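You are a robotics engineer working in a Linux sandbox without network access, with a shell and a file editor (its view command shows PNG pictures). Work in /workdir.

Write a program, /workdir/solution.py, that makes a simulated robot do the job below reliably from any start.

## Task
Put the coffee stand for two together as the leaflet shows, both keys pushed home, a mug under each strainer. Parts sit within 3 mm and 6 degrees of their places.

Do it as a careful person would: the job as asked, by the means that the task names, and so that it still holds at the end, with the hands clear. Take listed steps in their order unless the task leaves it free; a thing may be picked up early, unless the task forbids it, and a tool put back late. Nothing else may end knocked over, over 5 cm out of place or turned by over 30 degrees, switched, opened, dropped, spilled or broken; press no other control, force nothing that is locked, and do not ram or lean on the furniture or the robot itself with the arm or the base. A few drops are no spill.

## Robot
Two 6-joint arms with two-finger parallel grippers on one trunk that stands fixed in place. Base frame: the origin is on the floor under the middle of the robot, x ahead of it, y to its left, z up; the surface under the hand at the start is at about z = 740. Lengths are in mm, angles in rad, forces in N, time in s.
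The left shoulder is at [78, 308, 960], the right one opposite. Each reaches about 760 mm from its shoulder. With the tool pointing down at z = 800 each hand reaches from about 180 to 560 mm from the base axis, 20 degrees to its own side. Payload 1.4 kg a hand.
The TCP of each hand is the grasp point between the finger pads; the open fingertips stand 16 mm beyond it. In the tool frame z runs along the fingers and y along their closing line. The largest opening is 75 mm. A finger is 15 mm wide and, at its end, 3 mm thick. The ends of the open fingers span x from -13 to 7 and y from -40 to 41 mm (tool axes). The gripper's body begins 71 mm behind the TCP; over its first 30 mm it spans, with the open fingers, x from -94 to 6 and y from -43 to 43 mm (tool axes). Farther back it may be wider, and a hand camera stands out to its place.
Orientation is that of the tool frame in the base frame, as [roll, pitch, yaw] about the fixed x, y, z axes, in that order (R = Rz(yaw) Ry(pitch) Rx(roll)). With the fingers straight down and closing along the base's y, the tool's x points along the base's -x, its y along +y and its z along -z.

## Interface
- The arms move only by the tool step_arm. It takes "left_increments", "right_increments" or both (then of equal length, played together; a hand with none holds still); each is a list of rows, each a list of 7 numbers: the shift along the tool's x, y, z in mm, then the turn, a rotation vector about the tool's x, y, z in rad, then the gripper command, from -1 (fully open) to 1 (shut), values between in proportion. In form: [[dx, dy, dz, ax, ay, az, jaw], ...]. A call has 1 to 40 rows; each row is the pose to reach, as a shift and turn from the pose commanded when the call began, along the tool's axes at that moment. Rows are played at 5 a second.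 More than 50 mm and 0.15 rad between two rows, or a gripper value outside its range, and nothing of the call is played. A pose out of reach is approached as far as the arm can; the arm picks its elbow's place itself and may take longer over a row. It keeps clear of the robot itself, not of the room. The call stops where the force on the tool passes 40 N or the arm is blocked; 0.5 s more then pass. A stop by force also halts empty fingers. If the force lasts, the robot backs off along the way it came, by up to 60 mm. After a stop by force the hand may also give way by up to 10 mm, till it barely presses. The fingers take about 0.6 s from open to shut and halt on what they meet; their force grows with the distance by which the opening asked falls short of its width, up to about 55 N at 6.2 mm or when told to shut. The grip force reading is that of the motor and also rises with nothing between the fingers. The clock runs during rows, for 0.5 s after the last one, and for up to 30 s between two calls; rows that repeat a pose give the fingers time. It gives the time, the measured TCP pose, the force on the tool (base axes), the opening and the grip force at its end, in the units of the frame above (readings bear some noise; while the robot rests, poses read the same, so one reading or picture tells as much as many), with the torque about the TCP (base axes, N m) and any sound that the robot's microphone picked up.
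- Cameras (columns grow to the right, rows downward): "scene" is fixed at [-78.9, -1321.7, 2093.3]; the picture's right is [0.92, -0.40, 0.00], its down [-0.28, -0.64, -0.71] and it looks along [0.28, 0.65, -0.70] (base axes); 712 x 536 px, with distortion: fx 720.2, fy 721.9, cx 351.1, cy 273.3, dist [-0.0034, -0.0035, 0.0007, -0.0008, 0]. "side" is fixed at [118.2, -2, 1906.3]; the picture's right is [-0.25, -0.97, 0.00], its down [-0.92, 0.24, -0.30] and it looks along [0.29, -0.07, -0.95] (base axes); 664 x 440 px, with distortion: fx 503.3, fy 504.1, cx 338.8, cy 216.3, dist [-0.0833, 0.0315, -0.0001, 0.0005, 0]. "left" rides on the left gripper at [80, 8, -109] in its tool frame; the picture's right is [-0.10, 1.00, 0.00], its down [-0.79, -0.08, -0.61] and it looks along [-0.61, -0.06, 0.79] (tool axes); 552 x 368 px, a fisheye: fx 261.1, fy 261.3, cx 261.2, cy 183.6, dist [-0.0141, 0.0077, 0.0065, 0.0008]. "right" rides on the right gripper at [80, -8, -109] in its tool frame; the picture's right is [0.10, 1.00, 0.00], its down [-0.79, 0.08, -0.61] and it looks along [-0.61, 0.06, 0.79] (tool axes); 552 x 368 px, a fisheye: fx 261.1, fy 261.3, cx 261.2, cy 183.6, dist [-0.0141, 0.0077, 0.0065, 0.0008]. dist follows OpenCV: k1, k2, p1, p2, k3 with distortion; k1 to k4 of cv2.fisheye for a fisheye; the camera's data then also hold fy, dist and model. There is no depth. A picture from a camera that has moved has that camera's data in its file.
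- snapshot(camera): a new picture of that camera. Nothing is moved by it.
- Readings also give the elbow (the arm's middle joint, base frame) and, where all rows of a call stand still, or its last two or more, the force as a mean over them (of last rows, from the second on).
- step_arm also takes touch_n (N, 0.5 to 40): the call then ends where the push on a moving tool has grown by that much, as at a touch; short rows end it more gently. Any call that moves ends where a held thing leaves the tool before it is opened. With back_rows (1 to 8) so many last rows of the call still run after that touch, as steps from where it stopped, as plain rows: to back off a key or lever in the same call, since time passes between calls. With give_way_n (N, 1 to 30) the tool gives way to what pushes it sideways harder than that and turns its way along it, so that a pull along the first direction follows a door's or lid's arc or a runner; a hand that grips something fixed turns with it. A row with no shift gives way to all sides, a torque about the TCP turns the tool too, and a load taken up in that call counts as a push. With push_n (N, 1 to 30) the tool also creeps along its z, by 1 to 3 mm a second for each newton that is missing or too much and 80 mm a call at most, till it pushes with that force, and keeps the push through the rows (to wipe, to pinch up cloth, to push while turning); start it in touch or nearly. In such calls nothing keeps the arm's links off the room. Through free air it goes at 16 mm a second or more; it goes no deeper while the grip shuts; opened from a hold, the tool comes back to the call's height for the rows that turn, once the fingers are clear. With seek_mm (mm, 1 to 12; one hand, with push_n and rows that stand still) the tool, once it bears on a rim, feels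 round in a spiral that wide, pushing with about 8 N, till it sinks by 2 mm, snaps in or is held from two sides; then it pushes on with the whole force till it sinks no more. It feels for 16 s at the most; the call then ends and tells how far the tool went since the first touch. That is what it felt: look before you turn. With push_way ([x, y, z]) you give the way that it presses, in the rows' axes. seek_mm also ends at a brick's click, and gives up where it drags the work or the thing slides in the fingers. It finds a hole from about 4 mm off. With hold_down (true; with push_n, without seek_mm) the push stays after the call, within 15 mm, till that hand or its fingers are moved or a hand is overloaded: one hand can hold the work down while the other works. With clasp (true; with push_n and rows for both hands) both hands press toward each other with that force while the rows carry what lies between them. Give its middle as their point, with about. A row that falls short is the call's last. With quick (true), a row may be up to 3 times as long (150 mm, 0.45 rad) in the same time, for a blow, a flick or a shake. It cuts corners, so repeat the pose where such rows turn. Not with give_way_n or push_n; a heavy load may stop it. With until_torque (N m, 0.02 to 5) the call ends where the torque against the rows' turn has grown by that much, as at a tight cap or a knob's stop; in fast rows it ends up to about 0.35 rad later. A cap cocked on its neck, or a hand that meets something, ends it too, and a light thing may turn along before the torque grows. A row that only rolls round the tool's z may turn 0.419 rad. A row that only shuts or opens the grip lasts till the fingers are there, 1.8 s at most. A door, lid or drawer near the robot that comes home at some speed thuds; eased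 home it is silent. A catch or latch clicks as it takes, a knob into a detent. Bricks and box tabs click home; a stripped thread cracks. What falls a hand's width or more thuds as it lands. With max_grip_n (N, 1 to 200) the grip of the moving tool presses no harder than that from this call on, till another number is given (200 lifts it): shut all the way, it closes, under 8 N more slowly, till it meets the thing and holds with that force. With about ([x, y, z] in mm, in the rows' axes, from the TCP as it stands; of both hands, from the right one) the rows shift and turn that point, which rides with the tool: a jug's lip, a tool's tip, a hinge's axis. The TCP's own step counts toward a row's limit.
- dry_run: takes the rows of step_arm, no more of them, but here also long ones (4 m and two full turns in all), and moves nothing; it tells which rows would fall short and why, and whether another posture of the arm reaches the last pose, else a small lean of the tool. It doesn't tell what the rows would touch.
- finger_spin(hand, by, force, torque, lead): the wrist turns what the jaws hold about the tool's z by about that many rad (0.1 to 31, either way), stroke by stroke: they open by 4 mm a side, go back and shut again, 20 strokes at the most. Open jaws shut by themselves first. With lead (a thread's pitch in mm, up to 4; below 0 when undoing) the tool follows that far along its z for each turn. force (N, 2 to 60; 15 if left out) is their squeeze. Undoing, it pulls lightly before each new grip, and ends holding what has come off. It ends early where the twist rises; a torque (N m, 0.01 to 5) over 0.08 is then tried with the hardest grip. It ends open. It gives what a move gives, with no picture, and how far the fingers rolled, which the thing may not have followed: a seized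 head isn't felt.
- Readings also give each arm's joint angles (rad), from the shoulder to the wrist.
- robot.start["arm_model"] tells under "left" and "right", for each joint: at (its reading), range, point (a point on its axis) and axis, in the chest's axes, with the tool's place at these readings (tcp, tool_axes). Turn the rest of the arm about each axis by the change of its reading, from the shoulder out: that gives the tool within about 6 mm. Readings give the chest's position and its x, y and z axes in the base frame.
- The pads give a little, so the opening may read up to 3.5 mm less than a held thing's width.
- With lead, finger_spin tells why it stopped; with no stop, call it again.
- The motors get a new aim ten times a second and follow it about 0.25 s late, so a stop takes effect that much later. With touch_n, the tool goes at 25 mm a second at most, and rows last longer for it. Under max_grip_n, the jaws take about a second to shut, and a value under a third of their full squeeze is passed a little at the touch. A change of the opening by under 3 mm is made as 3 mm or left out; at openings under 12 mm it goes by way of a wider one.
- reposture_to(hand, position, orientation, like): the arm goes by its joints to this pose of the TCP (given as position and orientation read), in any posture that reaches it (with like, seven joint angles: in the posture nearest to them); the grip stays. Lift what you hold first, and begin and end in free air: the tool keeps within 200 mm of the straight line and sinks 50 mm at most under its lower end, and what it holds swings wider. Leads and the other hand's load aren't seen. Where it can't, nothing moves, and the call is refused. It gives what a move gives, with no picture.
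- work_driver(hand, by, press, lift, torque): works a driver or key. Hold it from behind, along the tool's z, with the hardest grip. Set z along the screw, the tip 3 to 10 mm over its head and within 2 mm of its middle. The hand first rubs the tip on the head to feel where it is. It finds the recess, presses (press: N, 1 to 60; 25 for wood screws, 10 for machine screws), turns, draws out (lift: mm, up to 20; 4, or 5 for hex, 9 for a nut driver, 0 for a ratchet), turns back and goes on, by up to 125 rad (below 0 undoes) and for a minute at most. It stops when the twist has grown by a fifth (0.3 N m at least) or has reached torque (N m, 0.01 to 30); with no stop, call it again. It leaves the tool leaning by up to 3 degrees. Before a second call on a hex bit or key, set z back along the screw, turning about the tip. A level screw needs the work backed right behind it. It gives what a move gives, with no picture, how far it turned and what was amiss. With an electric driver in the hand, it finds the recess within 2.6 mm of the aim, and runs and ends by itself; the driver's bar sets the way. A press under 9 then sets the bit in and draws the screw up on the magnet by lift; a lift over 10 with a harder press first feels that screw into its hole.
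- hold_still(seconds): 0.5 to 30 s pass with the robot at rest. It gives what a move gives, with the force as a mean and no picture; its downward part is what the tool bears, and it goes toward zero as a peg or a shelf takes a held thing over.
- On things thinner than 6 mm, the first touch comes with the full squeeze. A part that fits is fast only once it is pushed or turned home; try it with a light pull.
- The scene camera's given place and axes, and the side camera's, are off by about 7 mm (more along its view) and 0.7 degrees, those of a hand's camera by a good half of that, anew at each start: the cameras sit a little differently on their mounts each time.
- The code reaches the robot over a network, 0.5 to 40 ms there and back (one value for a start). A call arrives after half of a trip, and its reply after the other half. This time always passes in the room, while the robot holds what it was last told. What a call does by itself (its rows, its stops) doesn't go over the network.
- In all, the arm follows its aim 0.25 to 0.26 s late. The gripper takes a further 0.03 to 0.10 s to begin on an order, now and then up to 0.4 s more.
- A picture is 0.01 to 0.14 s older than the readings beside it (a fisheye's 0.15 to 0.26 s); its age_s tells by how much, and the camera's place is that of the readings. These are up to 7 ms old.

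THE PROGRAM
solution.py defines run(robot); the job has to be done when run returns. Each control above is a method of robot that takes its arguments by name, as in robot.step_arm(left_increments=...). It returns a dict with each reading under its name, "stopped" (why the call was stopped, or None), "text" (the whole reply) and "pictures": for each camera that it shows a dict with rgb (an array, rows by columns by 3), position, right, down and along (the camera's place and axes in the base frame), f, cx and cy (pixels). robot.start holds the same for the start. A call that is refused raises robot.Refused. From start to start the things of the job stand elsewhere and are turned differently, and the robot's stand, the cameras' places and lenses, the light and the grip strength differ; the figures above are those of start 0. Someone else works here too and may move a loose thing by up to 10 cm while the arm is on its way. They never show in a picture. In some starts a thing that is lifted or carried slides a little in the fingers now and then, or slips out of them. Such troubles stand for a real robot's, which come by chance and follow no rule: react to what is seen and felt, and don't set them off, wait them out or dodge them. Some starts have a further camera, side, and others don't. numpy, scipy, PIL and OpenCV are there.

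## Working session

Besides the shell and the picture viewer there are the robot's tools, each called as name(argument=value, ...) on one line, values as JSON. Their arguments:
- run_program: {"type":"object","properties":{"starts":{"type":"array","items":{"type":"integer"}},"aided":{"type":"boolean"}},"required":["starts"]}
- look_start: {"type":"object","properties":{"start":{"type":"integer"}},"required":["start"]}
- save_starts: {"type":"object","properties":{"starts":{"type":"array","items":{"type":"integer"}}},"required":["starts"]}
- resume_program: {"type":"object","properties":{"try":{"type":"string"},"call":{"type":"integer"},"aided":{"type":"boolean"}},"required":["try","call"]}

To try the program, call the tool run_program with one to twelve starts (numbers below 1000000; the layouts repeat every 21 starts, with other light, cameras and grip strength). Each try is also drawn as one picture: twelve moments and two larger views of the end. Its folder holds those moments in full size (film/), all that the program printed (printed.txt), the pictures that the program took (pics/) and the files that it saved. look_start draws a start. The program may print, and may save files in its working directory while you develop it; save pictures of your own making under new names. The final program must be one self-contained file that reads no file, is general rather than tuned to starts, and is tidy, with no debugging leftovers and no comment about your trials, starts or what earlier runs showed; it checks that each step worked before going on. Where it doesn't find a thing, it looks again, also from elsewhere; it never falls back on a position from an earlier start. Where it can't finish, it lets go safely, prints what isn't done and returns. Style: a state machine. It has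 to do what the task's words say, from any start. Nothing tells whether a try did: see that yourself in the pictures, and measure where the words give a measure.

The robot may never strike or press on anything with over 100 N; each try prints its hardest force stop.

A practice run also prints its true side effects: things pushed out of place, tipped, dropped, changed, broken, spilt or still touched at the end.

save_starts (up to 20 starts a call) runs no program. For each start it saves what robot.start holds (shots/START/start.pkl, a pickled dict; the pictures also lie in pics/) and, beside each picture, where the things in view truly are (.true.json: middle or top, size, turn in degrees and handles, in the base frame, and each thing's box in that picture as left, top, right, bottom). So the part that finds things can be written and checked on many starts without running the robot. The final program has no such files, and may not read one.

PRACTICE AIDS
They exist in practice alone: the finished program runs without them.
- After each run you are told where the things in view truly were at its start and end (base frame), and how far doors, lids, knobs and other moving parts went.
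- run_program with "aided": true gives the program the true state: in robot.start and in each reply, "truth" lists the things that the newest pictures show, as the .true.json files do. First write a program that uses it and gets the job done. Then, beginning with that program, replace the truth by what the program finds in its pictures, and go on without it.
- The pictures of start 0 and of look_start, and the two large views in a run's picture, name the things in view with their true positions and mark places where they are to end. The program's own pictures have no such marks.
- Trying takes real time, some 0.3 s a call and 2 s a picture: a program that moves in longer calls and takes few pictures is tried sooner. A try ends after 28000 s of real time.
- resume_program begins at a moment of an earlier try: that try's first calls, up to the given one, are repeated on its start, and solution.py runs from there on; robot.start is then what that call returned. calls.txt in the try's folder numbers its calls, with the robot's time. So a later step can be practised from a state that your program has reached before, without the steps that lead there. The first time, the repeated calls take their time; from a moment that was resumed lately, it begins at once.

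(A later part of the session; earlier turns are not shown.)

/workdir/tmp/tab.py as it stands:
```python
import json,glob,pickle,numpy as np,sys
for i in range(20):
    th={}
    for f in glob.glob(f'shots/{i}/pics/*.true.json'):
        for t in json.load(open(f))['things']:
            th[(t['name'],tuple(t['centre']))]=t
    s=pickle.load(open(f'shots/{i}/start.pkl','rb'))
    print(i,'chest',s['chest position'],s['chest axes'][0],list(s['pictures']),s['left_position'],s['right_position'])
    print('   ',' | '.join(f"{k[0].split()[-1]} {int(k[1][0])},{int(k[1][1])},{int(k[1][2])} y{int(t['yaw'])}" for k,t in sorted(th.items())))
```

View /workdir/tmp/a.png

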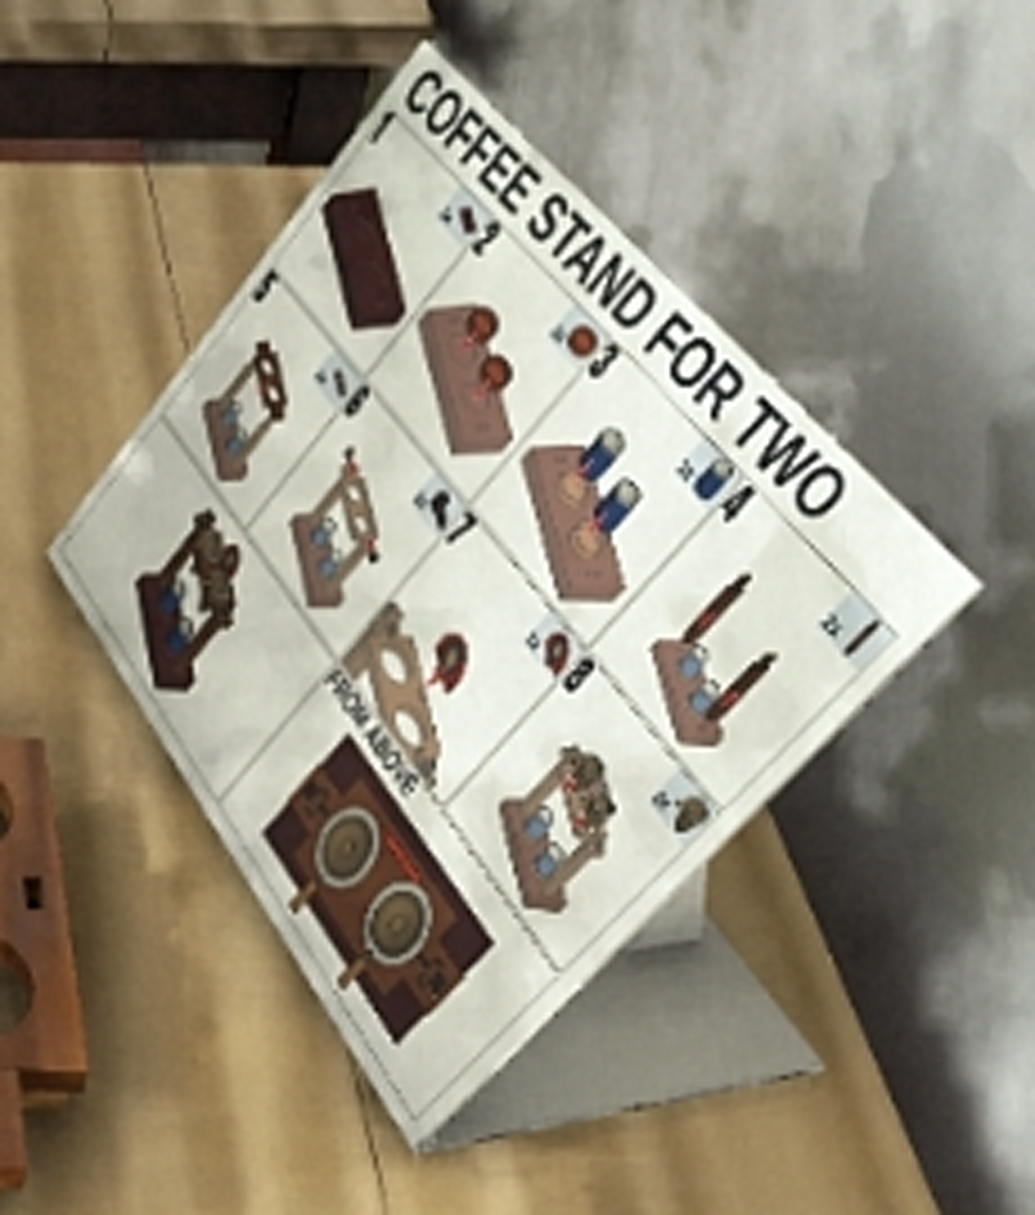

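```bash
mkdir -p /workdir/dev && cd /workdir
cat > dev/base.py <<'E'
import numpy as np, cv2, pickle, time
from scipy.spatial.transform import Rotation as Rot
np.set_printoptions(precision=3, suppress=True, linewidth=160)
def rv(v): return Rot.from_rotvec(v).as_matrix()
def vr(R): return Rot.from_matrix(R).as_rotvec()
def T(p=(0,0,0),R=None):
    M=np.eye(4); M[:3,3]=p
    if R is not None: M[:3,:3]=R
    return M
def inv(M): return T(-M[:3,:3].T@M[:3,3],M[:3,:3].T)
def Rz(a): return rv([0,0,np.radians(a)])
def Ry(a): return rv([0,np.radians(a),0])
def Rx(a): return rv([np.radians(a),0,0])
DOWN=np.diag([-1.,1,-1])
def tool(p,yaw=0,pitch=0,roll=0): return T(p,Rz(yaw)@Ry(-pitch)@DOWN@Rz(roll))
def read(r,h): return T(r[h+'_position'],Rot.from_euler('xyz',r[h+'_orientation']).as_matrix())
class Kin:
    def __init__(s,m):
        k=[0,1,3,4,5,6]
        s.at=np.array(m['at'])[k]; s.rng=np.array(m['range'])[k]; s.pt=np.array(m['point'])[k]+[0,0,960]; s.ax=np.array(m['axis'])[k]
        s.ax/=np.linalg.norm(s.ax,axis=1)[:,None]
        U,_,V=np.linalg.svd(np.array(m['tool_axes']).T)
        s.M=T(np.array(m['tcp'])+[0,0,960],U@V)
    def fk(s,q,jac=False):
        A=np.eye(4); P=[];W=[]
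        for i in range(6):
            P.append(A[:3,:3]@s.pt[i]+A[:3,3]); W.append(A[:3,:3]@s.ax[i])
            R=cv2.Rodrigues(s.ax[i]*(q[i]-s.at[i]))[0]; A=A@T(s.pt[i]-R@s.pt[i],R)
        A=A@s.M
        if not jac: return A
        P=np.array(P);W=np.array(W)
        return A,np.vstack([np.cross(W,A[:3,3]-P).T,W.T]),P
    def ik(s,G,q=None):
        q=s.at.copy() if q is None else q.copy()
        w=np.array([1,1,1,200,200,200.])
        for _ in range(60):
            A,J,_p=s.fk(q,True)
            e=np.r_[G[:3,3]-A[:3,3],vr(G[:3,:3]@A[:3,:3].T)]*w
            if np.linalg.norm(e)<.05: break
            J=J*w[:,None]; d=np.linalg.solve(J.T@J+25*np.eye(6),J.T@e)
            d*=min(1,.4/np.abs(d).max()); q=np.clip(q+d,s.rng[:,0],s.rng[:,1])
        return q,np.linalg.norm(e)
class Arm:
    def __init__(s,robot,h):
        s.r=robot;s.h=h;s.last=robot.start;s.cmd=read(robot.start,h);s.jaw=-1;s.kin=Kin(robot.start['arm_model'][h])
    def q(s): return np.array(s.last[s.h+'_joint angles'])[[0,1,3,4,5,6]]
    def pose(s): return read(s.last,s.h)
    def rows(s,G,step=35,ang=.12,hold=0):
        D=inv(s.cmd)@G; v=vr(D[:3,:3]); n=max(1,int(np.ceil(max(np.linalg.norm(D[:3,3])/step,np.linalg.norm(v)/ang))))
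        return [[*(D[:3,3]*k/n),*(v*k/n),s.jaw] for k in list(range(1,n+1))+[n]*hold]
    def go(s,G,step=35,ang=.12,hold=0,**kw):
        rows=[[float(x) for x in r] for r in s.rows(G,step,ang,hold)]
        s.last=s.r.step_arm(**{s.h+'_increments':rows},**kw); s.cmd=G.copy()
        return s.last
    def err(s):
        P=s.pose(); return np.r_[P[:3,3]-s.cmd[:3,3],np.degrees(vr(P[:3,:3]@s.cmd[:3,:3].T))]
E
cat > dev/mk.sh <<'E'
#!/bin/bash
# usage: mk.sh files... -> solution.py
cd /workdir/dev; cat "$@" > ../solution.py
E
chmod +x dev/mk.sh
cat > dev/e1.py <<'E'
def run(robot):
    import os; print(os.getcwd(), dir(robot))
    L=Arm(robot,'left');R=Arm(robot,'right')
    r=R.go(tool([300,-400,1000])); print(r['text']); print(r.keys(), list(r['pictures'])); print(R.err())
    print(robot.start.get('truth'))
    log=[]
    for p,yaw,pitch in [([500,100,1050],-20,45),([620,90,1020],-10,45),([680,120,1020],-10,45),([680,0,1020],-10,45),([680,-60,1000],-10,45),([660,-60,930],-10,45),([660,90,930],-10,45),([480,90,950],0,0),([500,90,860],0,0),([500,0,860],0,0),([660,0,860],0,20),([660,100,850],0,20),([660,300,850],0,20),([450,300,850],0,0),([450,350,800],0,0)]:
        G=tool(p,yaw,pitch); print('ik',L.kin.ik(G,L.q()))
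        r=L.go(G,hold=2); print(p,L.err(),r['stopped'],L.q(),r['left_contact_force'],'fk',L.kin.fk(L.q())[:3,3]-L.pose()[:3,3])
        r=robot.snapshot(camera='left'); log.append(r)
    print(r['text']);print(r.keys())
    d=robot.dry_run(left_increments=[[0,0,-500,0,0,0,-1]]); print(d)
    pickle.dump(log,open('e1.pkl','wb'))
E
dev/mk.sh base.py e1.py
```

```text
(no output)
```

run_program(starts=[2], aided=true)

```text
start 2: the program ran to its end; ended at 28 s after 32 calls; force stops 0; side effects: none; picture: runs/003_start2/film.png
truly, at the start (base frame, mm): stand post middle [436.0, 216.0, 749.0], turned -178.0 degrees; wooden key middle [454.0, 353.0, 750.0], turned -141.0 degrees; drip dish middle [325.0, -103.0, 748.0], turned 62.0 degrees; blue enamel mug middle [333.0, -265.0, 771.0], turned -178.0 degrees; strainer cone middle [462.0, -449.0, 812.0], turned 0.0 degrees; stand post middle [613.0, 305.0, 749.0], turned 173.0 degrees; wooden key middle [562.0, 443.0, 750.0], turned 16.0 degrees; drip dish middle [534.0, -300.0, 748.0], turned -22.0 degrees; blue enamel mug middle [324.0, -392.0, 771.0], turned -151.0 degrees; strainer cone middle [558.0, -449.0, 812.0], turned 0.0 degrees; top board middle [650.0, 0.0, 759.0], turned -90.0 degrees; painted crest middle [580.0, 380.0, 776.0], turned 0.0 degrees; stand base middle [495.0, 0.0, 756.0], turned -90.0 degrees
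truly, at the end (base frame, mm): stand post middle [436.0, 216.0, 749.0], turned -178.0 degrees; wooden key middle [454.0, 353.0, 750.0], turned -141.0 degrees; drip dish middle [325.0, -103.0, 748.0], turned 62.0 degrees; blue enamel mug middle [333.0, -265.0, 771.0], turned -178.0 degrees; strainer cone middle [462.0, -449.0, 812.0], turned 0.0 degrees; stand post middle [613.0, 305.0, 749.0], turned 173.0 degrees; wooden key middle [562.0, 443.0, 750.0], turned 16.0 degrees; drip dish middle [534.0, -300.0, 748.0], turned -22.0 degrees; blue enamel mug middle [324.0, -392.0, 771.0], turned -151.0 degrees; strainer cone middle [558.0, -449.0, 812.0], turned 0.0 degrees; top board middle [650.0, 0.0, 759.0], turned -90.0 degrees; painted crest middle [580.0, 380.0, 776.0], turned 0.0 degrees
375  0.51   1.609  1.082  1.59  -0.372] [1.7, 0.9, -0.1] fk [-0.072  0.127 -0.211]
ik (array([-0.115,  0.791,  1.451,  0.9  ,  1.571, -0.115]), np.float64(0.00673187879669182))
[450, 350, 800] [-90.    140.     30.4    -0.097   3.094   0.208] None [-0.496  0.63   1.611  0.949  1.595 -0.492] [-1.1, -1.1, -0.1] fk [-0.07   0.522  0.133]
taken
dict_keys(['stopped', 'text', 'taken', 'truth', 'pictures'])
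{'stopped': None, 'text': 'left hand would fall short: row 1 (row 1: joint 4 at its end (1 is at the shoulder); short by 345.0 mm and 0.0 rad; no clear posture reaches the last pose from here)', 'left hand would fall short': 'row 1 (row 1: joint 4 at its end (1 is at the shoulder); short by 345.0 mm and 0.0 rad; no clear posture reaches the last pose from here)', 'truth': [{'name': 'stand post', 'centre': [436.0, 216.0, 749.0], 'size': [18.0, 50.0, 234.0], 'yaw': -178.0, 'tilt': 90, 'foot_top_z': [740.0, 758.0]}, {'name': 'wooden key', 'centre': [454.0, 353.0, 750.0], 'size': [48.0, 18.0, 20.0], 'yaw': -141.0, 'tilt': 0, 'foot_top_z': [740.0, 760.0]}, {'name': 'drip dish', 'centre': [325.0, -103.0, 748.0], 'size': [70.0, 70.0, 16.0], 'yaw': 62.0, 'tilt': 0, 'foot_top_z': [740.0, 756.0]}, {'name': 'blue enamel mug', 'centre': [333.0, -265.0, 771.0], 'size': [78.0, 56.0, 62.0], 'yaw': -178.0, 'tilt': 0, 'foot_top_z': [740.0, 802.0]}, {'name': 'strainer cone', 'centre': [462.0, -449.0, 812.0], 'size': [84.0, 128.0, 90.0], 'yaw': 0.0, 'tilt': 0, 'foot_top_z': [767.0, 857.0]}, {'name': 'stand post', 'centre': [613.0, 305.0, 749.0], 'size': [18.0, 50.0, 234.0], 'yaw': 173.0, 'tilt': 90, 'foot_top_z': [740.0, 758.0]}, {'name': 'wooden key', 'centre': [562.0, 443.0, 750.0], 'size': [48.0, 18.0, 20.0], 'yaw': 16.0, 'tilt': 0, 'foot_top_z': [740.0, 760.0]}, {'name': 'drip dish', 'centre': [534.0, -300.0, 748.0], 'size': [70.0, 70.0, 16.0], 'yaw': -22.0, 'tilt': 0, 'foot_top_z': [740.0, 756.0]}, {'name': 'blue enamel mug', 'centre': [324.0, -392.0, 771.0], 'size': [78.0, 56.0, 62.0], 'yaw': -151.0, 'tilt': 0, 'foot_top_z': [740.0, 802.0]}, {'name': 'strainer cone', 'centre': [558.0, -449.0, 812.0], 'size': [84.0, 128.0, 90.0], 'yaw': 0.0, 'tilt': 0, 'foot_top_z': [767.0, 857.0]}, {'name':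 'top board', 'centre': [650.0, 0.0, 759.0], 'size': [316.0, 110.0, 14.0], 'yaw': -90.0, 'tilt': 0, 'foot_top_z': [752.0, 766.0]}, {'name': 'painted crest', 'centre': [580.0, 380.0, 776.0], 'size': [80.0, 8.0, 64.0], 'yaw': 0.0, 'tilt': 0, 'foot_top_z': [744.0, 808.0]}], 'pictures': {}}
```

```bash
cd /workdir; ls . runs/003_start2 runs/003_start2/pics | head -70 | tr '\n' ' '; cut -c1-330 runs/003_start2/printed.txt | grep -v '^ik' | head -48; cut -c1-200 runs/003_start2/calls.txt | head -5
```

```text
.: NOTES.md dev pics runs shots solution.py start0 tmp  runs/003_start2: calls.txt e1.pkl film film.png pics printed.txt solution.py  runs/003_start2/pics: 000_left.json 000_left.png 000_right.json 000_right.png 000_scene.json 000_scene.png 000_side.json 000_side.png 003_left.json 003_left.png 006_left.json 006_left.png 008_left.json 008_left.png 010_left.json 010_left.png 012_left.json 012_left.png 014_left.json 014_left.png 017_left.json 017_left.png 019_left.json 019_left.png 021_left.json 021_left.png 024_left.json 024_left.png 026_left.json 026_left.png 028_left.json 028_left.png 031_left.json 031_left.png 033_left.json 033_left.png 035_left.json 035_left.png /workdir/runs/003_start2 ['Refused', '__class__', '__delattr__', '__dict__', '__dir__', '__doc__', '__eq__', '__firstlineno__', '__format__', '__ge__', '__getattr__', '__getattribute__', '__getstate__', '__gt__', '__hash__', '__init__', '__init_subclass__', '__le__', '__lt__', '__module__', '__ne__', '__new__', '__reduce__', '__
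clock: 2.2
left_position: [309.2, 126.3, 967.7]
left_orientation: [3.141, 0.002, 3.138]
left_contact_force: [0.6, -0.2, 0.4]
left_moment: [0.0, 0.0, 0.02]
left_finger_gap: 75.0
left_gripper_force: 0.0
left_joint angles: [0.536, 0.26, 0.0, 1.578, 1.302, 1.573, 0.532]
left_elbow: [136.0, 255.0, 1215.1]
right_position: [298.2, -399.5, 1001.5]
right_orientation: [-3.138, 0.002, 3.14]
right_contact_force: [0.5, 0.6, -0.6]
right_moment: [-0.05, -0.02, -0.03]
right_finger_gap: 75.0
right_gripper_force: 0.1
right_joint angles: [-0.337, 0.103, 0.0, 1.63, 1.405, 1.574, -0.335]
right_elbow: [105.0, -316.1, 1222.8]
right joints allow a turn about the tool's z of: [2.443, -1.745]
chest position: [-0.0, 0.0, 960.1]
chest axes: [[1.0, 0.0, 0.0], [0.0, 1.0, 0.0], [0.0, 0.0, 1.0]]
dict_keys(['stopped', 'text', 'clock', 'left_position', 'left_orientation', 'left_contact_force', 'left_moment', 'left_finger_gap', 'left_gripper_force', 'left_joint angles', 'left_elbow', 'right_position', 'right_orientation', 'right_contact_force', 'right_moment', 'right_finger_gap', 'right_gripper_force', 'right_joint angles'
[-1.8    0.5    1.5   -0.206 -0.114 -0.091]
[{'name': 'stand post', 'centre': [436.0, 216.0, 749.0], 'size': [18.0, 50.0, 234.0], 'yaw': -178.0, 'tilt': 90, 'foot_top_z': [740.0, 758.0]}, {'name': 'wooden key', 'centre': [454.0, 353.0, 750.0], 'size': [48.0, 18.0, 20.0], 'yaw': -141.0, 'tilt': 0, 'foot_top_z': [740.0, 760.0]}, {'name': 'drip dish', 'centre': [325.0, -103.
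[500, 100, 1050] [ 0.4    0.7    2.4   -0.01  -0.216  0.149] None [0.442 0.29  1.36  0.705 1.639 0.066] [-1.9, 1.1, -0.5] fk [0.236 0.142 0.326]
[620, 90, 1020] [ 0.5   -1.     4.5   -0.209 -0.347 -0.264] None [0.391 0.941 0.421 0.998 1.719 0.15 ] [-7.0, 2.9, -3.1] fk [-0.327 -0.352 -0.103]
[680, 120, 1020] [-55.2   -27.6     1.2    -0.079  -0.079  -0.068] None [0.382 1.023 0.271 1.072 1.716 0.147] [0.9, -1.2, 1.1] fk [-0.227 -0.11  -0.467]
[680, 0, 1020] [-56.1    91.1    -0.9     0.058   0.188  -0.094] None [0.384 1.028 0.265 1.077 1.717 0.148] [2.0, -0.6, -0.3] fk [0.07  0.269 0.191]
[680, -60, 1000] [-59.3   143.2    12.9     0.29    0.786  -0.145] None [0.4   1.037 0.271 1.077 1.728 0.161] [3.9, 0.0, -1.9] fk [ 0.356  0.332 -0.819]
[660, -60, 930] [-56.9   142.4    18.     -0.179  -0.178  -0.149] None [0.415 0.731 1.108 0.527 1.738 0.173] [3.2, -0.8, 0.8] fk [0.391 0.265 0.304]
[660, 90, 930] [-56.3   141.6    12.3     0.049   0.422   0.145] None [ 0.117  0.565  1.398  0.4    1.532 -0.038] [2.8, -0.9, -0.6] fk [ 0.114 -0.303  0.539]
[480, 90, 950] [-56.    143.     16.3    -0.091  -0.286  -0.034] None [0.162 0.562 1.155 1.417 1.569 0.162] [-1.1, 0.5, -0.7] fk [ 0.207 -0.002  0.143]
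[500, 90, 860] [-55.7   141.1    16.4    -0.091  -0.516   0.034] None [0.159 0.672 1.337 1.124 1.569 0.159] [0.6, 0.1, 0.1] fk [-0.06  -0.056 -0.101]
[500, 0, 860] [-56.7   142.1    15.8    -0.435  -0.515  -0.093] None [0.353 0.768 1.176 1.187 1.567 0.351] [-1.9, 0.4, 0.2] fk [ 0.37  -0.231 -0.044]
[660, 0, 860] [-86.    139.7    18.5    -0.413   2.811  -0.115] None [0.304 1.211 0.326 1.314 1.653 0.291] [-5.1, 1.3, 1.4] fk [ 0.241  0.127 -0.043]
[660, 100, 850] [-85.6   142.1    17.2     0.303   3.384   0.135] None [0.115 0.979 0.822 1.052 1.607 0.11 ] [6.8, -1.5, 1.1] fk [ 0.183 -0.312 -0.289]
[660, 300, 850] [-88.    143.2    16.7     0.134   3.213   0.31 ] None [-0.276  1.093  0.606  1.159  1.494 -0.26 ] [0.9, 0.3, -0.6] fk [-0.062  0.284 -0.083]
[450, 300, 850] [-86.1   140.1    27.     -0.212   3.495   0.212] None [-0.375  0.51   1.609  1.082  1.59  -0.372] [1.7, 0.9, -0.1] fk [-0.072  0.127 -0.211]
[450, 350, 800] [-90.    140.     30.4    -0.097   3.094   0.208] None [-0.496  0.63   1.611  0.949  1.595 -0.492] [-1.1, -1.1, -0.1] fk [-0.07   0.522  0.133]
taken
dict_keys(['stopped', 'text', 'taken', 'truth', 'pictures'])
{'stopped': None, 'text': 'left hand would fall short: row 1 (row 1: joint 4 at its end (1 is at the shoulder); short by 345.0 mm and 0.0 rad; no clear posture reaches the last pose from here)', 'left hand would fall short': 'row 1 (row 1: joint 4 at its end (1 is at the shoulder); short by 345.0 mm and 0.0 rad; no clear posture
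1 2.2 s step_arm
2 4.7 s step_arm
3 4.8 s snapshot
4 6.8 s step_arm
5 6.9 s snapshot
```

```bash
cd /workdir; cat > tmp/mont.py <<'E'
import cv2,sys,numpy as np
# usage: mont.py out cols scale files...
out,cols,sc=sys.argv[1],int(sys.argv[2]),float(sys.argv[3]); ims=[]
for f in sys.argv[4:]:
    im=cv2.imread(f); im=cv2.resize(im,None,fx=sc,fy=sc,interpolation=cv2.INTER_CUBIC if sc>1 else cv2.INTER_AREA)
    if ims and im.shape!=ims[0].shape: im=cv2.resize(im,ims[0].shape[1::-1])
    cv2.putText(im,f.split('/')[-1][:-4],(5,18),0,.6,(0,255,255),1); ims.append(im)
while len(ims)%cols: ims.append(ims[0]*0)
cv2.imwrite(out,np.vstack([np.hstack(ims[i:i+cols]) for i in range(0,len(ims),cols)]))
E
cd runs/003_start2/pics; python3 ../../../tmp/mont.py ../../../tmp/a.png 3 1 003_left.png 006_left.png 012_left.png 014_left.png 017_left.png 019_left.png 021_left.png 024_left.png 026_left.png 028_left.png 031_left.png 033_left.png
```

```text
(no output)
```

View /workdir/tmp/a.png

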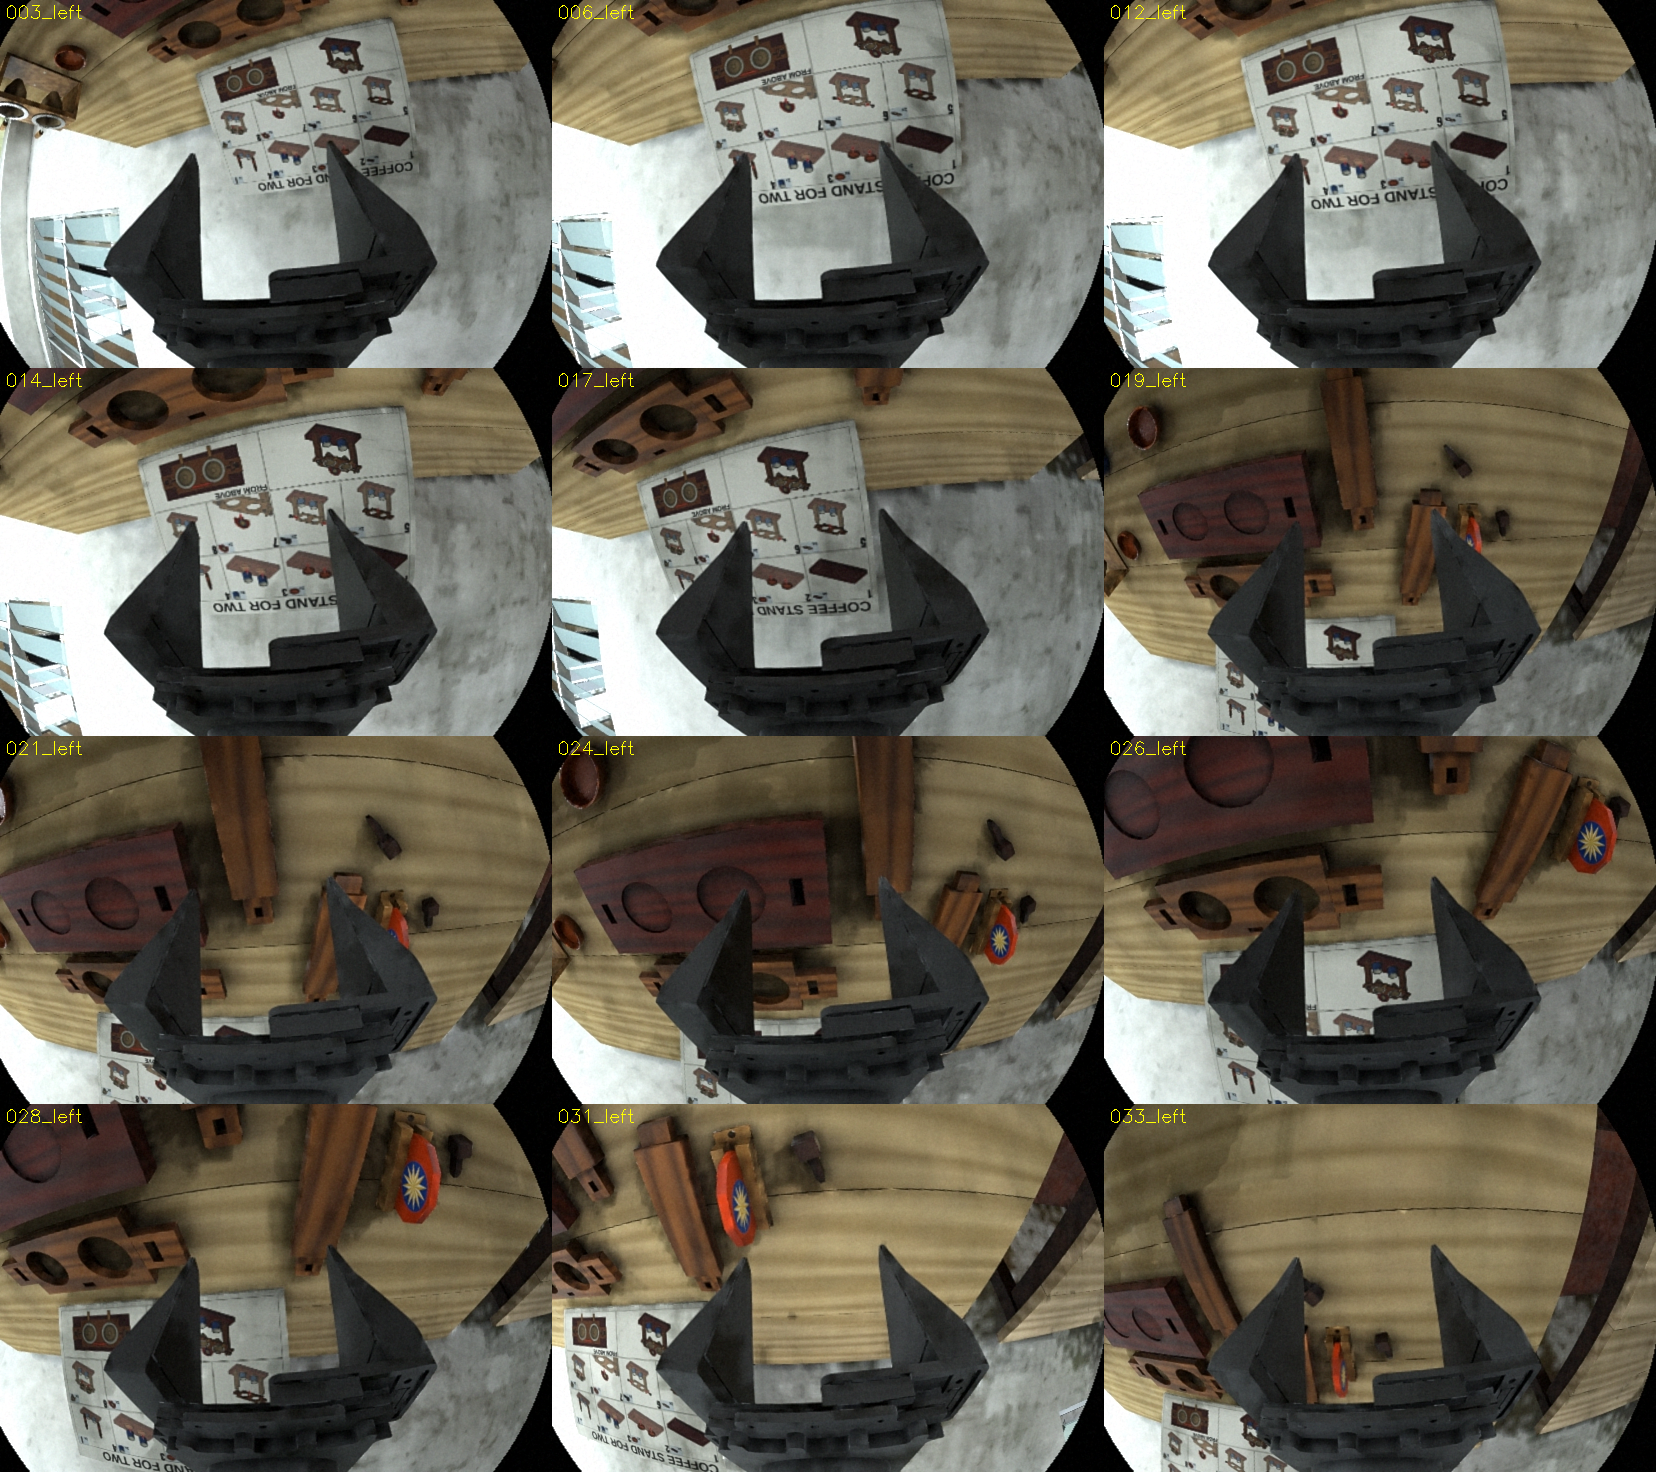

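```bash
cd /workdir; cat >> dev/base.py <<'E'
class Cam:
    def __init__(s,p):
        s.rgb=p.get('rgb'); s.fish=p['model']=='fisheye'; s.f=np.array([p['f'],p['fy']]); s.c=np.array([p['cx'],p['cy']]); s.d=np.array(p['dist'],float)
        U,_,V=np.linalg.svd(np.array([p['right'],p['down'],p['along']],float).T); s.T=T(p['position'],U@V)
    def pix(s,X):
        X=np.asarray(X,float)
        if s.fish:
            r=np.maximum(np.hypot(X[...,0],X[...,1]),1e-9); t=np.arctan2(r,X[...,2]); t2=t*t; k=s.d
            return X[...,:2]*(t*(1+t2*(k[0]+t2*(k[1]+t2*(k[2]+t2*k[3]))))/r)[...,None]*s.f+s.c
        x=X[...,0]/X[...,2];y=X[...,1]/X[...,2];r2=x*x+y*y;k1,k2,p1,p2,k3=s.d;g=1+r2*(k1+r2*(k2+r2*k3))
        return np.stack([x*g+2*p1*x*y+p2*(r2+2*x*x),y*g+p1*(r2+2*y*y)+2*p2*x*y],-1)*s.f+s.c
    def proj(s,X): return s.pix((np.asarray(X,float)-s.T[:3,3])@s.T[:3,:3])
    def ray(s,uv):
        uv=np.asarray(uv,float); m=(uv-s.c)/s.f
        if s.fish:
            td=np.maximum(np.linalg.norm(m,axis=-1),1e-9);t=td.copy();k=s.d
            for _ in range(8): t2=t*t; t=td/(1+t2*(k[0]+t2*(k[1]+t2*(k[2]+t2*k[3]))))
            d=np.concatenate([m*(np.sin(t)/td)[...,None],np.cos(t)[...,None]],-1)
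        else:
            d=np.concatenate([m,np.ones_like(m[...,:1])],-1)
            for _ in range(8): d[...,:2]+=(uv-s.pix(d))/s.f
            d/=np.linalg.norm(d,axis=-1,keepdims=True)
        return d@s.T[:3,:3].T
    def hit(s,uv,z):
        d=s.ray(uv); return s.T[:3,3]+d*((z-s.T[2,3])/d[...,2])[...,None]
E
cat > tmp/reach.py <<'E'
import sys; sys.path.insert(0,'dev')
from base import *
s=pickle.load(open('shots/12/start.pkl','rb'))
k=Kin(s['arm_model']['left'])
print(k.ik(tool([400,300,900])))
q=np.array([0,0,np.pi/2,0,np.pi/2,0]); A,J,P=k.fk(q,True); print(A,P,J[3:].T)
# radial reach range for pitch & z with margin
for pitch in (-30,-15,0,15,30,45,60,75,90):
    out=[]
    for z in (760,800,860,920,980,1040,1100):
        ok=[]; q=None
        for r in range(100,800,10):
            q2,e=k.ik(tool([60+r,300,z],0,pitch),q)
            if e<.5 and np.all(q2>k.rng[:,0]+.05) and np.all(q2<k.rng[:,1]-.05) and q2[2]>.3: ok.append(r); q=q2
        out.append(f"{z}:{ok[0]}-{ok[-1]}" if ok else f"{z}:-")
    print(pitch,' '.join(out))
E
python3 tmp/reach.py; python3 - <<'E'
import cv2
a=cv2.imread('/workdir/shots/12/pics/000_scene.png');b=cv2.imread('/workdir/shots/12/pics/000_side.png')
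import numpy as np
b=cv2.copyMakeBorder(b,0,96,0,0,0)
cv2.imwrite('/workdir/tmp/a.png',np.hstack([a,b]))
E
```

```text
(array([-0.   ,  0.463,  1.571,  1.107,  1.571, -0.   ]), np.float64(0.0006828982944774838))
[[  -0.       0.       1.     565.327]
 [  -0.       1.      -0.     299.946]
 [  -1.      -0.      -0.    1239.965]
 [   0.       0.       0.       1.   ]] [[  60.     300.     919.1  ]
 [  80.066  299.958  960.   ]
 [  80.029  300.016 1223.961]
 [ 325.003  299.891 1283.98 ]
 [ 399.013  299.989 1323.442]
 [ 434.305  299.922 1284.003]] [[ 0.  0. -1.]
 [ 0.  1.  0.]
 [ 0.  1.  0.]
 [ 0.  1.  0.]
 [ 0. -0.  1.]
 [-1.  0.  0.]]
-30 760:100-340 800:100-330 860:100-290 920:100-210 980:- 1040:- 1100:-
-15 760:100-420 800:100-410 860:100-380 920:100-320 980:- 1040:- 1100:-
0 760:100-490 800:100-480 860:100-460 920:100-430 980:100-360 1040:- 1100:-
15 760:130-550 800:100-540 860:100-530 920:100-510 980:100-470 1040:130-410 1100:-
30 760:200-610 800:170-610 860:100-600 920:100-580 980:100-550 1040:100-510 1100:150-450
45 760:260-670 800:250-670 860:140-660 920:110-640 980:100-620 1040:100-590 1100:100-540
60 760:330-720 800:310-720 860:290-710 920:180-700 980:150-690 1040:100-660 1100:100-620
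75 760:470-740 800:440-750 860:340-750 920:320-750 980:210-740 1040:180-720 1100:100-690
90 760:600-750 800:580-760 860:540-770 920:450-770 980:340-770 1040:230-760 1100:200-740
```

View /workdir/tmp/a.png

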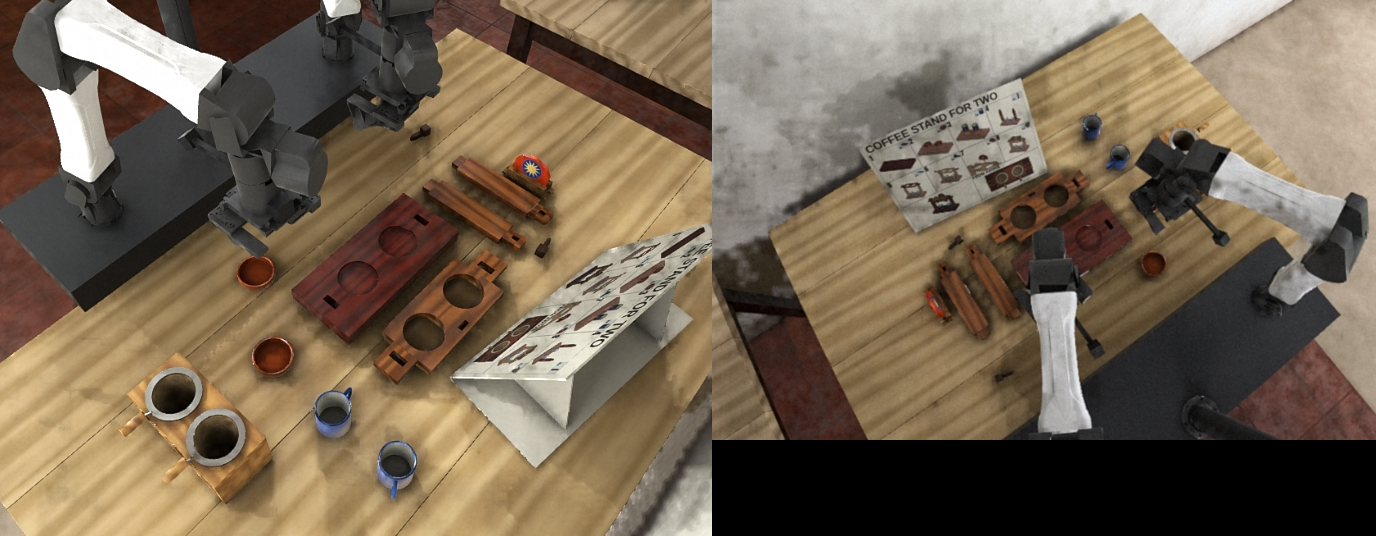

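```bash
cd /workdir; cat > tmp/t.py <<'E'
import sys; sys.path.insert(0,'dev')
from base import *
s=pickle.load(open('shots/12/start.pkl','rb'))
a=Cam(s['pictures']['scene']);b=Cam(s['pictures']['side'])
print(b.hit([206,233],742),b.hit([335,188],742),a.hit([452,378],742))
def tri(cs,us):
    A=np.zeros((3,3));B=np.zeros(3)
    for c,u in zip(cs,us):
        d=c.ray(u);M=np.eye(3)-np.outer(d,d);A+=M;B+=M@c.T[:3,3]
    return np.linalg.solve(A,B)
print(tri([a,b],[[572,375],[309,78]]))
E
python3 tmp/t.py
```

```text
[724.276 334.39  742.   ] [628.329 -42.905 742.   ] [675.338 -69.732 742.   ]
[ 820.301  -94.217 1005.726]
```

```bash
cd /workdir; cat > dev/e2.py <<'E'
def safe_go(A,G,**kw):
    q=A.q(); D=inv(A.cmd)@G; v=vr(D[:3,:3])
    for k in range(1,9):
        q,e=A.kin.ik(A.cmd@T(D[:3,3]*k/8,rv(v*k/8)),q)
        if e>.5 or q[2]<.3: print('unreachable',G[:3,3],k,e,q); return None
    r=A.go(G,hold=2,**kw); print(G[:3,3],A.err(),r['stopped']); return r
def run(robot):
    L=Arm(robot,'left');R=Arm(robot,'right')
    R.go(tool([300,-400,1000]))
    o=np.array([675,-70,742.]);u=np.array([49,404,0.]);u/=np.linalg.norm(u);v=np.array([145,-24,263.]);v-=u*(u@v);v/=np.linalg.norm(v);n=np.cross(v,u); n*=-np.sign(n[0])
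    log=[]
    safe_go(L,tool([600,200,1000],-7,50))
    for a,b in [(360,270),(260,270),(160,270),(70,270),(70,185),(160,185),(260,185),(360,185),(310,100),(110,100)]:
        for d in (50,65,80,100,120):
            G=tool(o+u*a+v*b+n*d,-7,65)
            r=safe_go(L,G)
            if r: log.append((r,robot.snapshot(camera='left'))); break
    pickle.dump(log,open('log.pkl','wb'))
E
dev/mk.sh base.py e2.py
```

```text
(no output)
```

run_program(starts=[12])

```text
start 12: the program ran to its end; ended at 19 s after 18 calls; force stops 0; side effects: none; picture: runs/004_start12/film.png
truly, at the start (base frame, mm): stand post middle [500.0, 224.0, 749.0], turned -179.0 degrees; wooden key middle [279.0, 328.0, 750.0], turned -104.0 degrees; drip dish middle [437.0, -261.0, 748.0], turned -174.0 degrees; blue enamel mug middle [720.0, -273.0, 771.0], turned -55.0 degrees; strainer cone middle [412.0, -449.0, 812.0], turned 0.0 degrees; stand post middle [504.0, 316.0, 749.0], turned 180.0 degrees; wooden key middle [649.0, 254.0, 750.0], turned 96.0 degrees; drip dish middle [289.0, -165.0, 748.0], turned -32.0 degrees; blue enamel mug middle [588.0, -260.0, 771.0], turned 97.0 degrees; strainer cone middle [508.0, -449.0, 812.0], turned 0.0 degrees; top board middle [600.0, 0.0, 759.0], turned -90.0 degrees; painted crest middle [530.0, 380.0, 776.0], turned 0.0 degrees; stand base middle [445.0, 0.0, 756.0], turned -90.0 degrees
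truly, at the end (base frame, mm): stand post middle [500.0, 224.0, 749.0], turned -179.0 degrees; wooden key middle [279.0, 328.0, 750.0], turned -104.0 degrees; drip dish middle [437.0, -261.0, 748.0], turned -174.0 degrees; blue enamel mug middle [720.0, -273.0, 771.0], turned -55.0 degrees; strainer cone middle [412.0, -449.0, 812.0], turned 0.0 degrees; stand post middle [504.0, 316.0, 749.0], turned 180.0 degrees; wooden key middle [649.0, 254.0, 750.0], turned 96.0 degrees; drip dish middle [289.0, -165.0, 748.0], turned -32.0 degrees; blue enamel mug middle [588.0, -260.0, 771.0], turned 97.0 degrees; strainer cone middle [508.0, -449.0, 812.0], turned 0.0 degrees; top board middle [600.0, 0.0, 759.0], turned -90.0 degrees; painted crest middle [530.0, 380.0, 776.0], turned 0.0 degrees; leaflet middle [806.0, 110.0, 873.0], turned -99.0 degrees; stand base middle [445.0, 0.0, 756.0], turned -90.0 degrees
1016.745] 7 18.399587536235064 [ 0.025  1.091  0.411  0.537  1.485 -0.044]
unreachable [ 762.329  282.046 1026.494] 8 12.74092867793909 [ 0.003  1.071  0.435  0.501  1.463 -0.05 ]
[ 744.993  284.149 1036.244] [-0.793  0.451  2.956  0.011 -0.61   0.106] None
unreachable [ 793.628  177.517 1002.12 ] 1 2.7675129532453195 [ 0.023  1.189  0.156  0.661  1.481 -0.042]
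unreachable [ 780.626  179.094 1009.433] 1 1.33343502547635 [ 0.023  1.168  0.192  0.646  1.481 -0.042]
unreachable [ 767.624  180.671 1016.745] 1 0.3972607440628233 [ 0.023  1.141  0.24   0.626  1.481 -0.042]
unreachable [ 750.288  182.774 1026.494] 3 0.18183470796615486 [ 0.068  1.144  0.24   0.623  1.522 -0.023]
[ 732.953  184.876 1036.244] [-0.353 -0.976 -0.644  0.02  -0.149 -0.342] None
unreachable [ 781.587   78.245 1002.12 ] 1 1.7648651119432008 [0.202 1.178 0.177 0.651 1.643 0.034]
unreachable [ 768.585   79.822 1009.433] 1 0.6327853507048169 [0.202 1.144 0.24  0.622 1.644 0.034]
unreachable [ 755.584   81.399 1016.745] 1 0.03340496121691431 [0.203 1.111 0.3   0.597 1.644 0.034]
unreachable [ 738.248   83.501 1026.494] 2 0.6314799352396218 [0.225 1.142 0.24  0.625 1.664 0.043]
unreachable [ 720.912   85.604 1036.244] 4 0.6936050212270584 [0.271 1.136 0.24  0.632 1.705 0.063]
unreachable [ 770.751  -11.1   1002.12 ] 1 3.1081824321698512 [0.222 1.188 0.158 0.66  1.661 0.042]
unreachable [ 757.749   -9.523 1009.433] 1 1.5999306532033877 [0.222 1.173 0.182 0.651 1.662 0.042]
unreachable [ 744.747   -7.946 1016.745] 1 0.5476702016428829 [0.223 1.142 0.24  0.625 1.662 0.043]
unreachable [ 727.411   -5.844 1026.494] 2 3.3692410866801503 [0.265 1.071 0.391 0.544 1.7   0.06 ]
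unreachable [ 710.076   -3.741 1036.244] 2 0.4554898894630331 [0.266 1.136 0.24  0.633 1.701 0.061]
unreachable [729.616  -6.111 927.904] 5 1.5584467246456069 [0.384 1.304 0.183 0.531 1.808 0.112]
unreachable [716.615  -4.534 935.216] 7 5.280517438025395 [0.465 1.29  0.297 0.442 1.88  0.149]
unreachable [703.613  -2.957 942.528] 8 0.3843313148183588 [0.51  1.325 0.24  0.471 1.921 0.171]
[686.277  -0.855 952.278] [-0.277  0.255  2.922 -0.077 -0.31  -0.164] None
[740.453  83.234 927.904] [-0.153 -0.734  4.196 -0.241 -0.695  0.148] None
[752.493 182.506 927.904] [-0.493  1.394 -4.604  0.038  0.195  0.236] None
[764.534 281.779 927.904] [ 0.866  1.321  5.096 -0.023 -0.894  0.278] None
[717.379 237.132 853.687] [ 1.321  1.468 -5.387  0.055  0.366 -0.06 ] None
[693.299  38.587 853.687] [ 0.101  0.113  2.513 -0.132 -0.361 -0.268] None
```

```bash
cd /workdir; python3 - <<'E'
import cv2,glob,numpy as np
fs=sorted(glob.glob('runs/004_start12/pics/0*_left.png'))[1:]
print(fs)
ims=[cv2.resize(cv2.imread(f)[::-1,::-1][100:368,100:470],None,fx=2.2,fy=2.2,interpolation=cv2.INTER_CUBIC) for f in fs[2:]]
ims=[np.clip(i*1.3,0,255).astype('uint8') for i in ims]
cv2.imwrite('tmp/a.png',np.vstack([np.hstack(ims[i:i+2]) for i in range(0,6,2)]))
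E
```

```text
['runs/004_start12/pics/005_left.png', 'runs/004_start12/pics/007_left.png', 'runs/004_start12/pics/009_left.png', 'runs/004_start12/pics/012_left.png', 'runs/004_start12/pics/014_left.png', 'runs/004_start12/pics/016_left.png', 'runs/004_start12/pics/018_left.png', 'runs/004_start12/pics/021_left.png']
```

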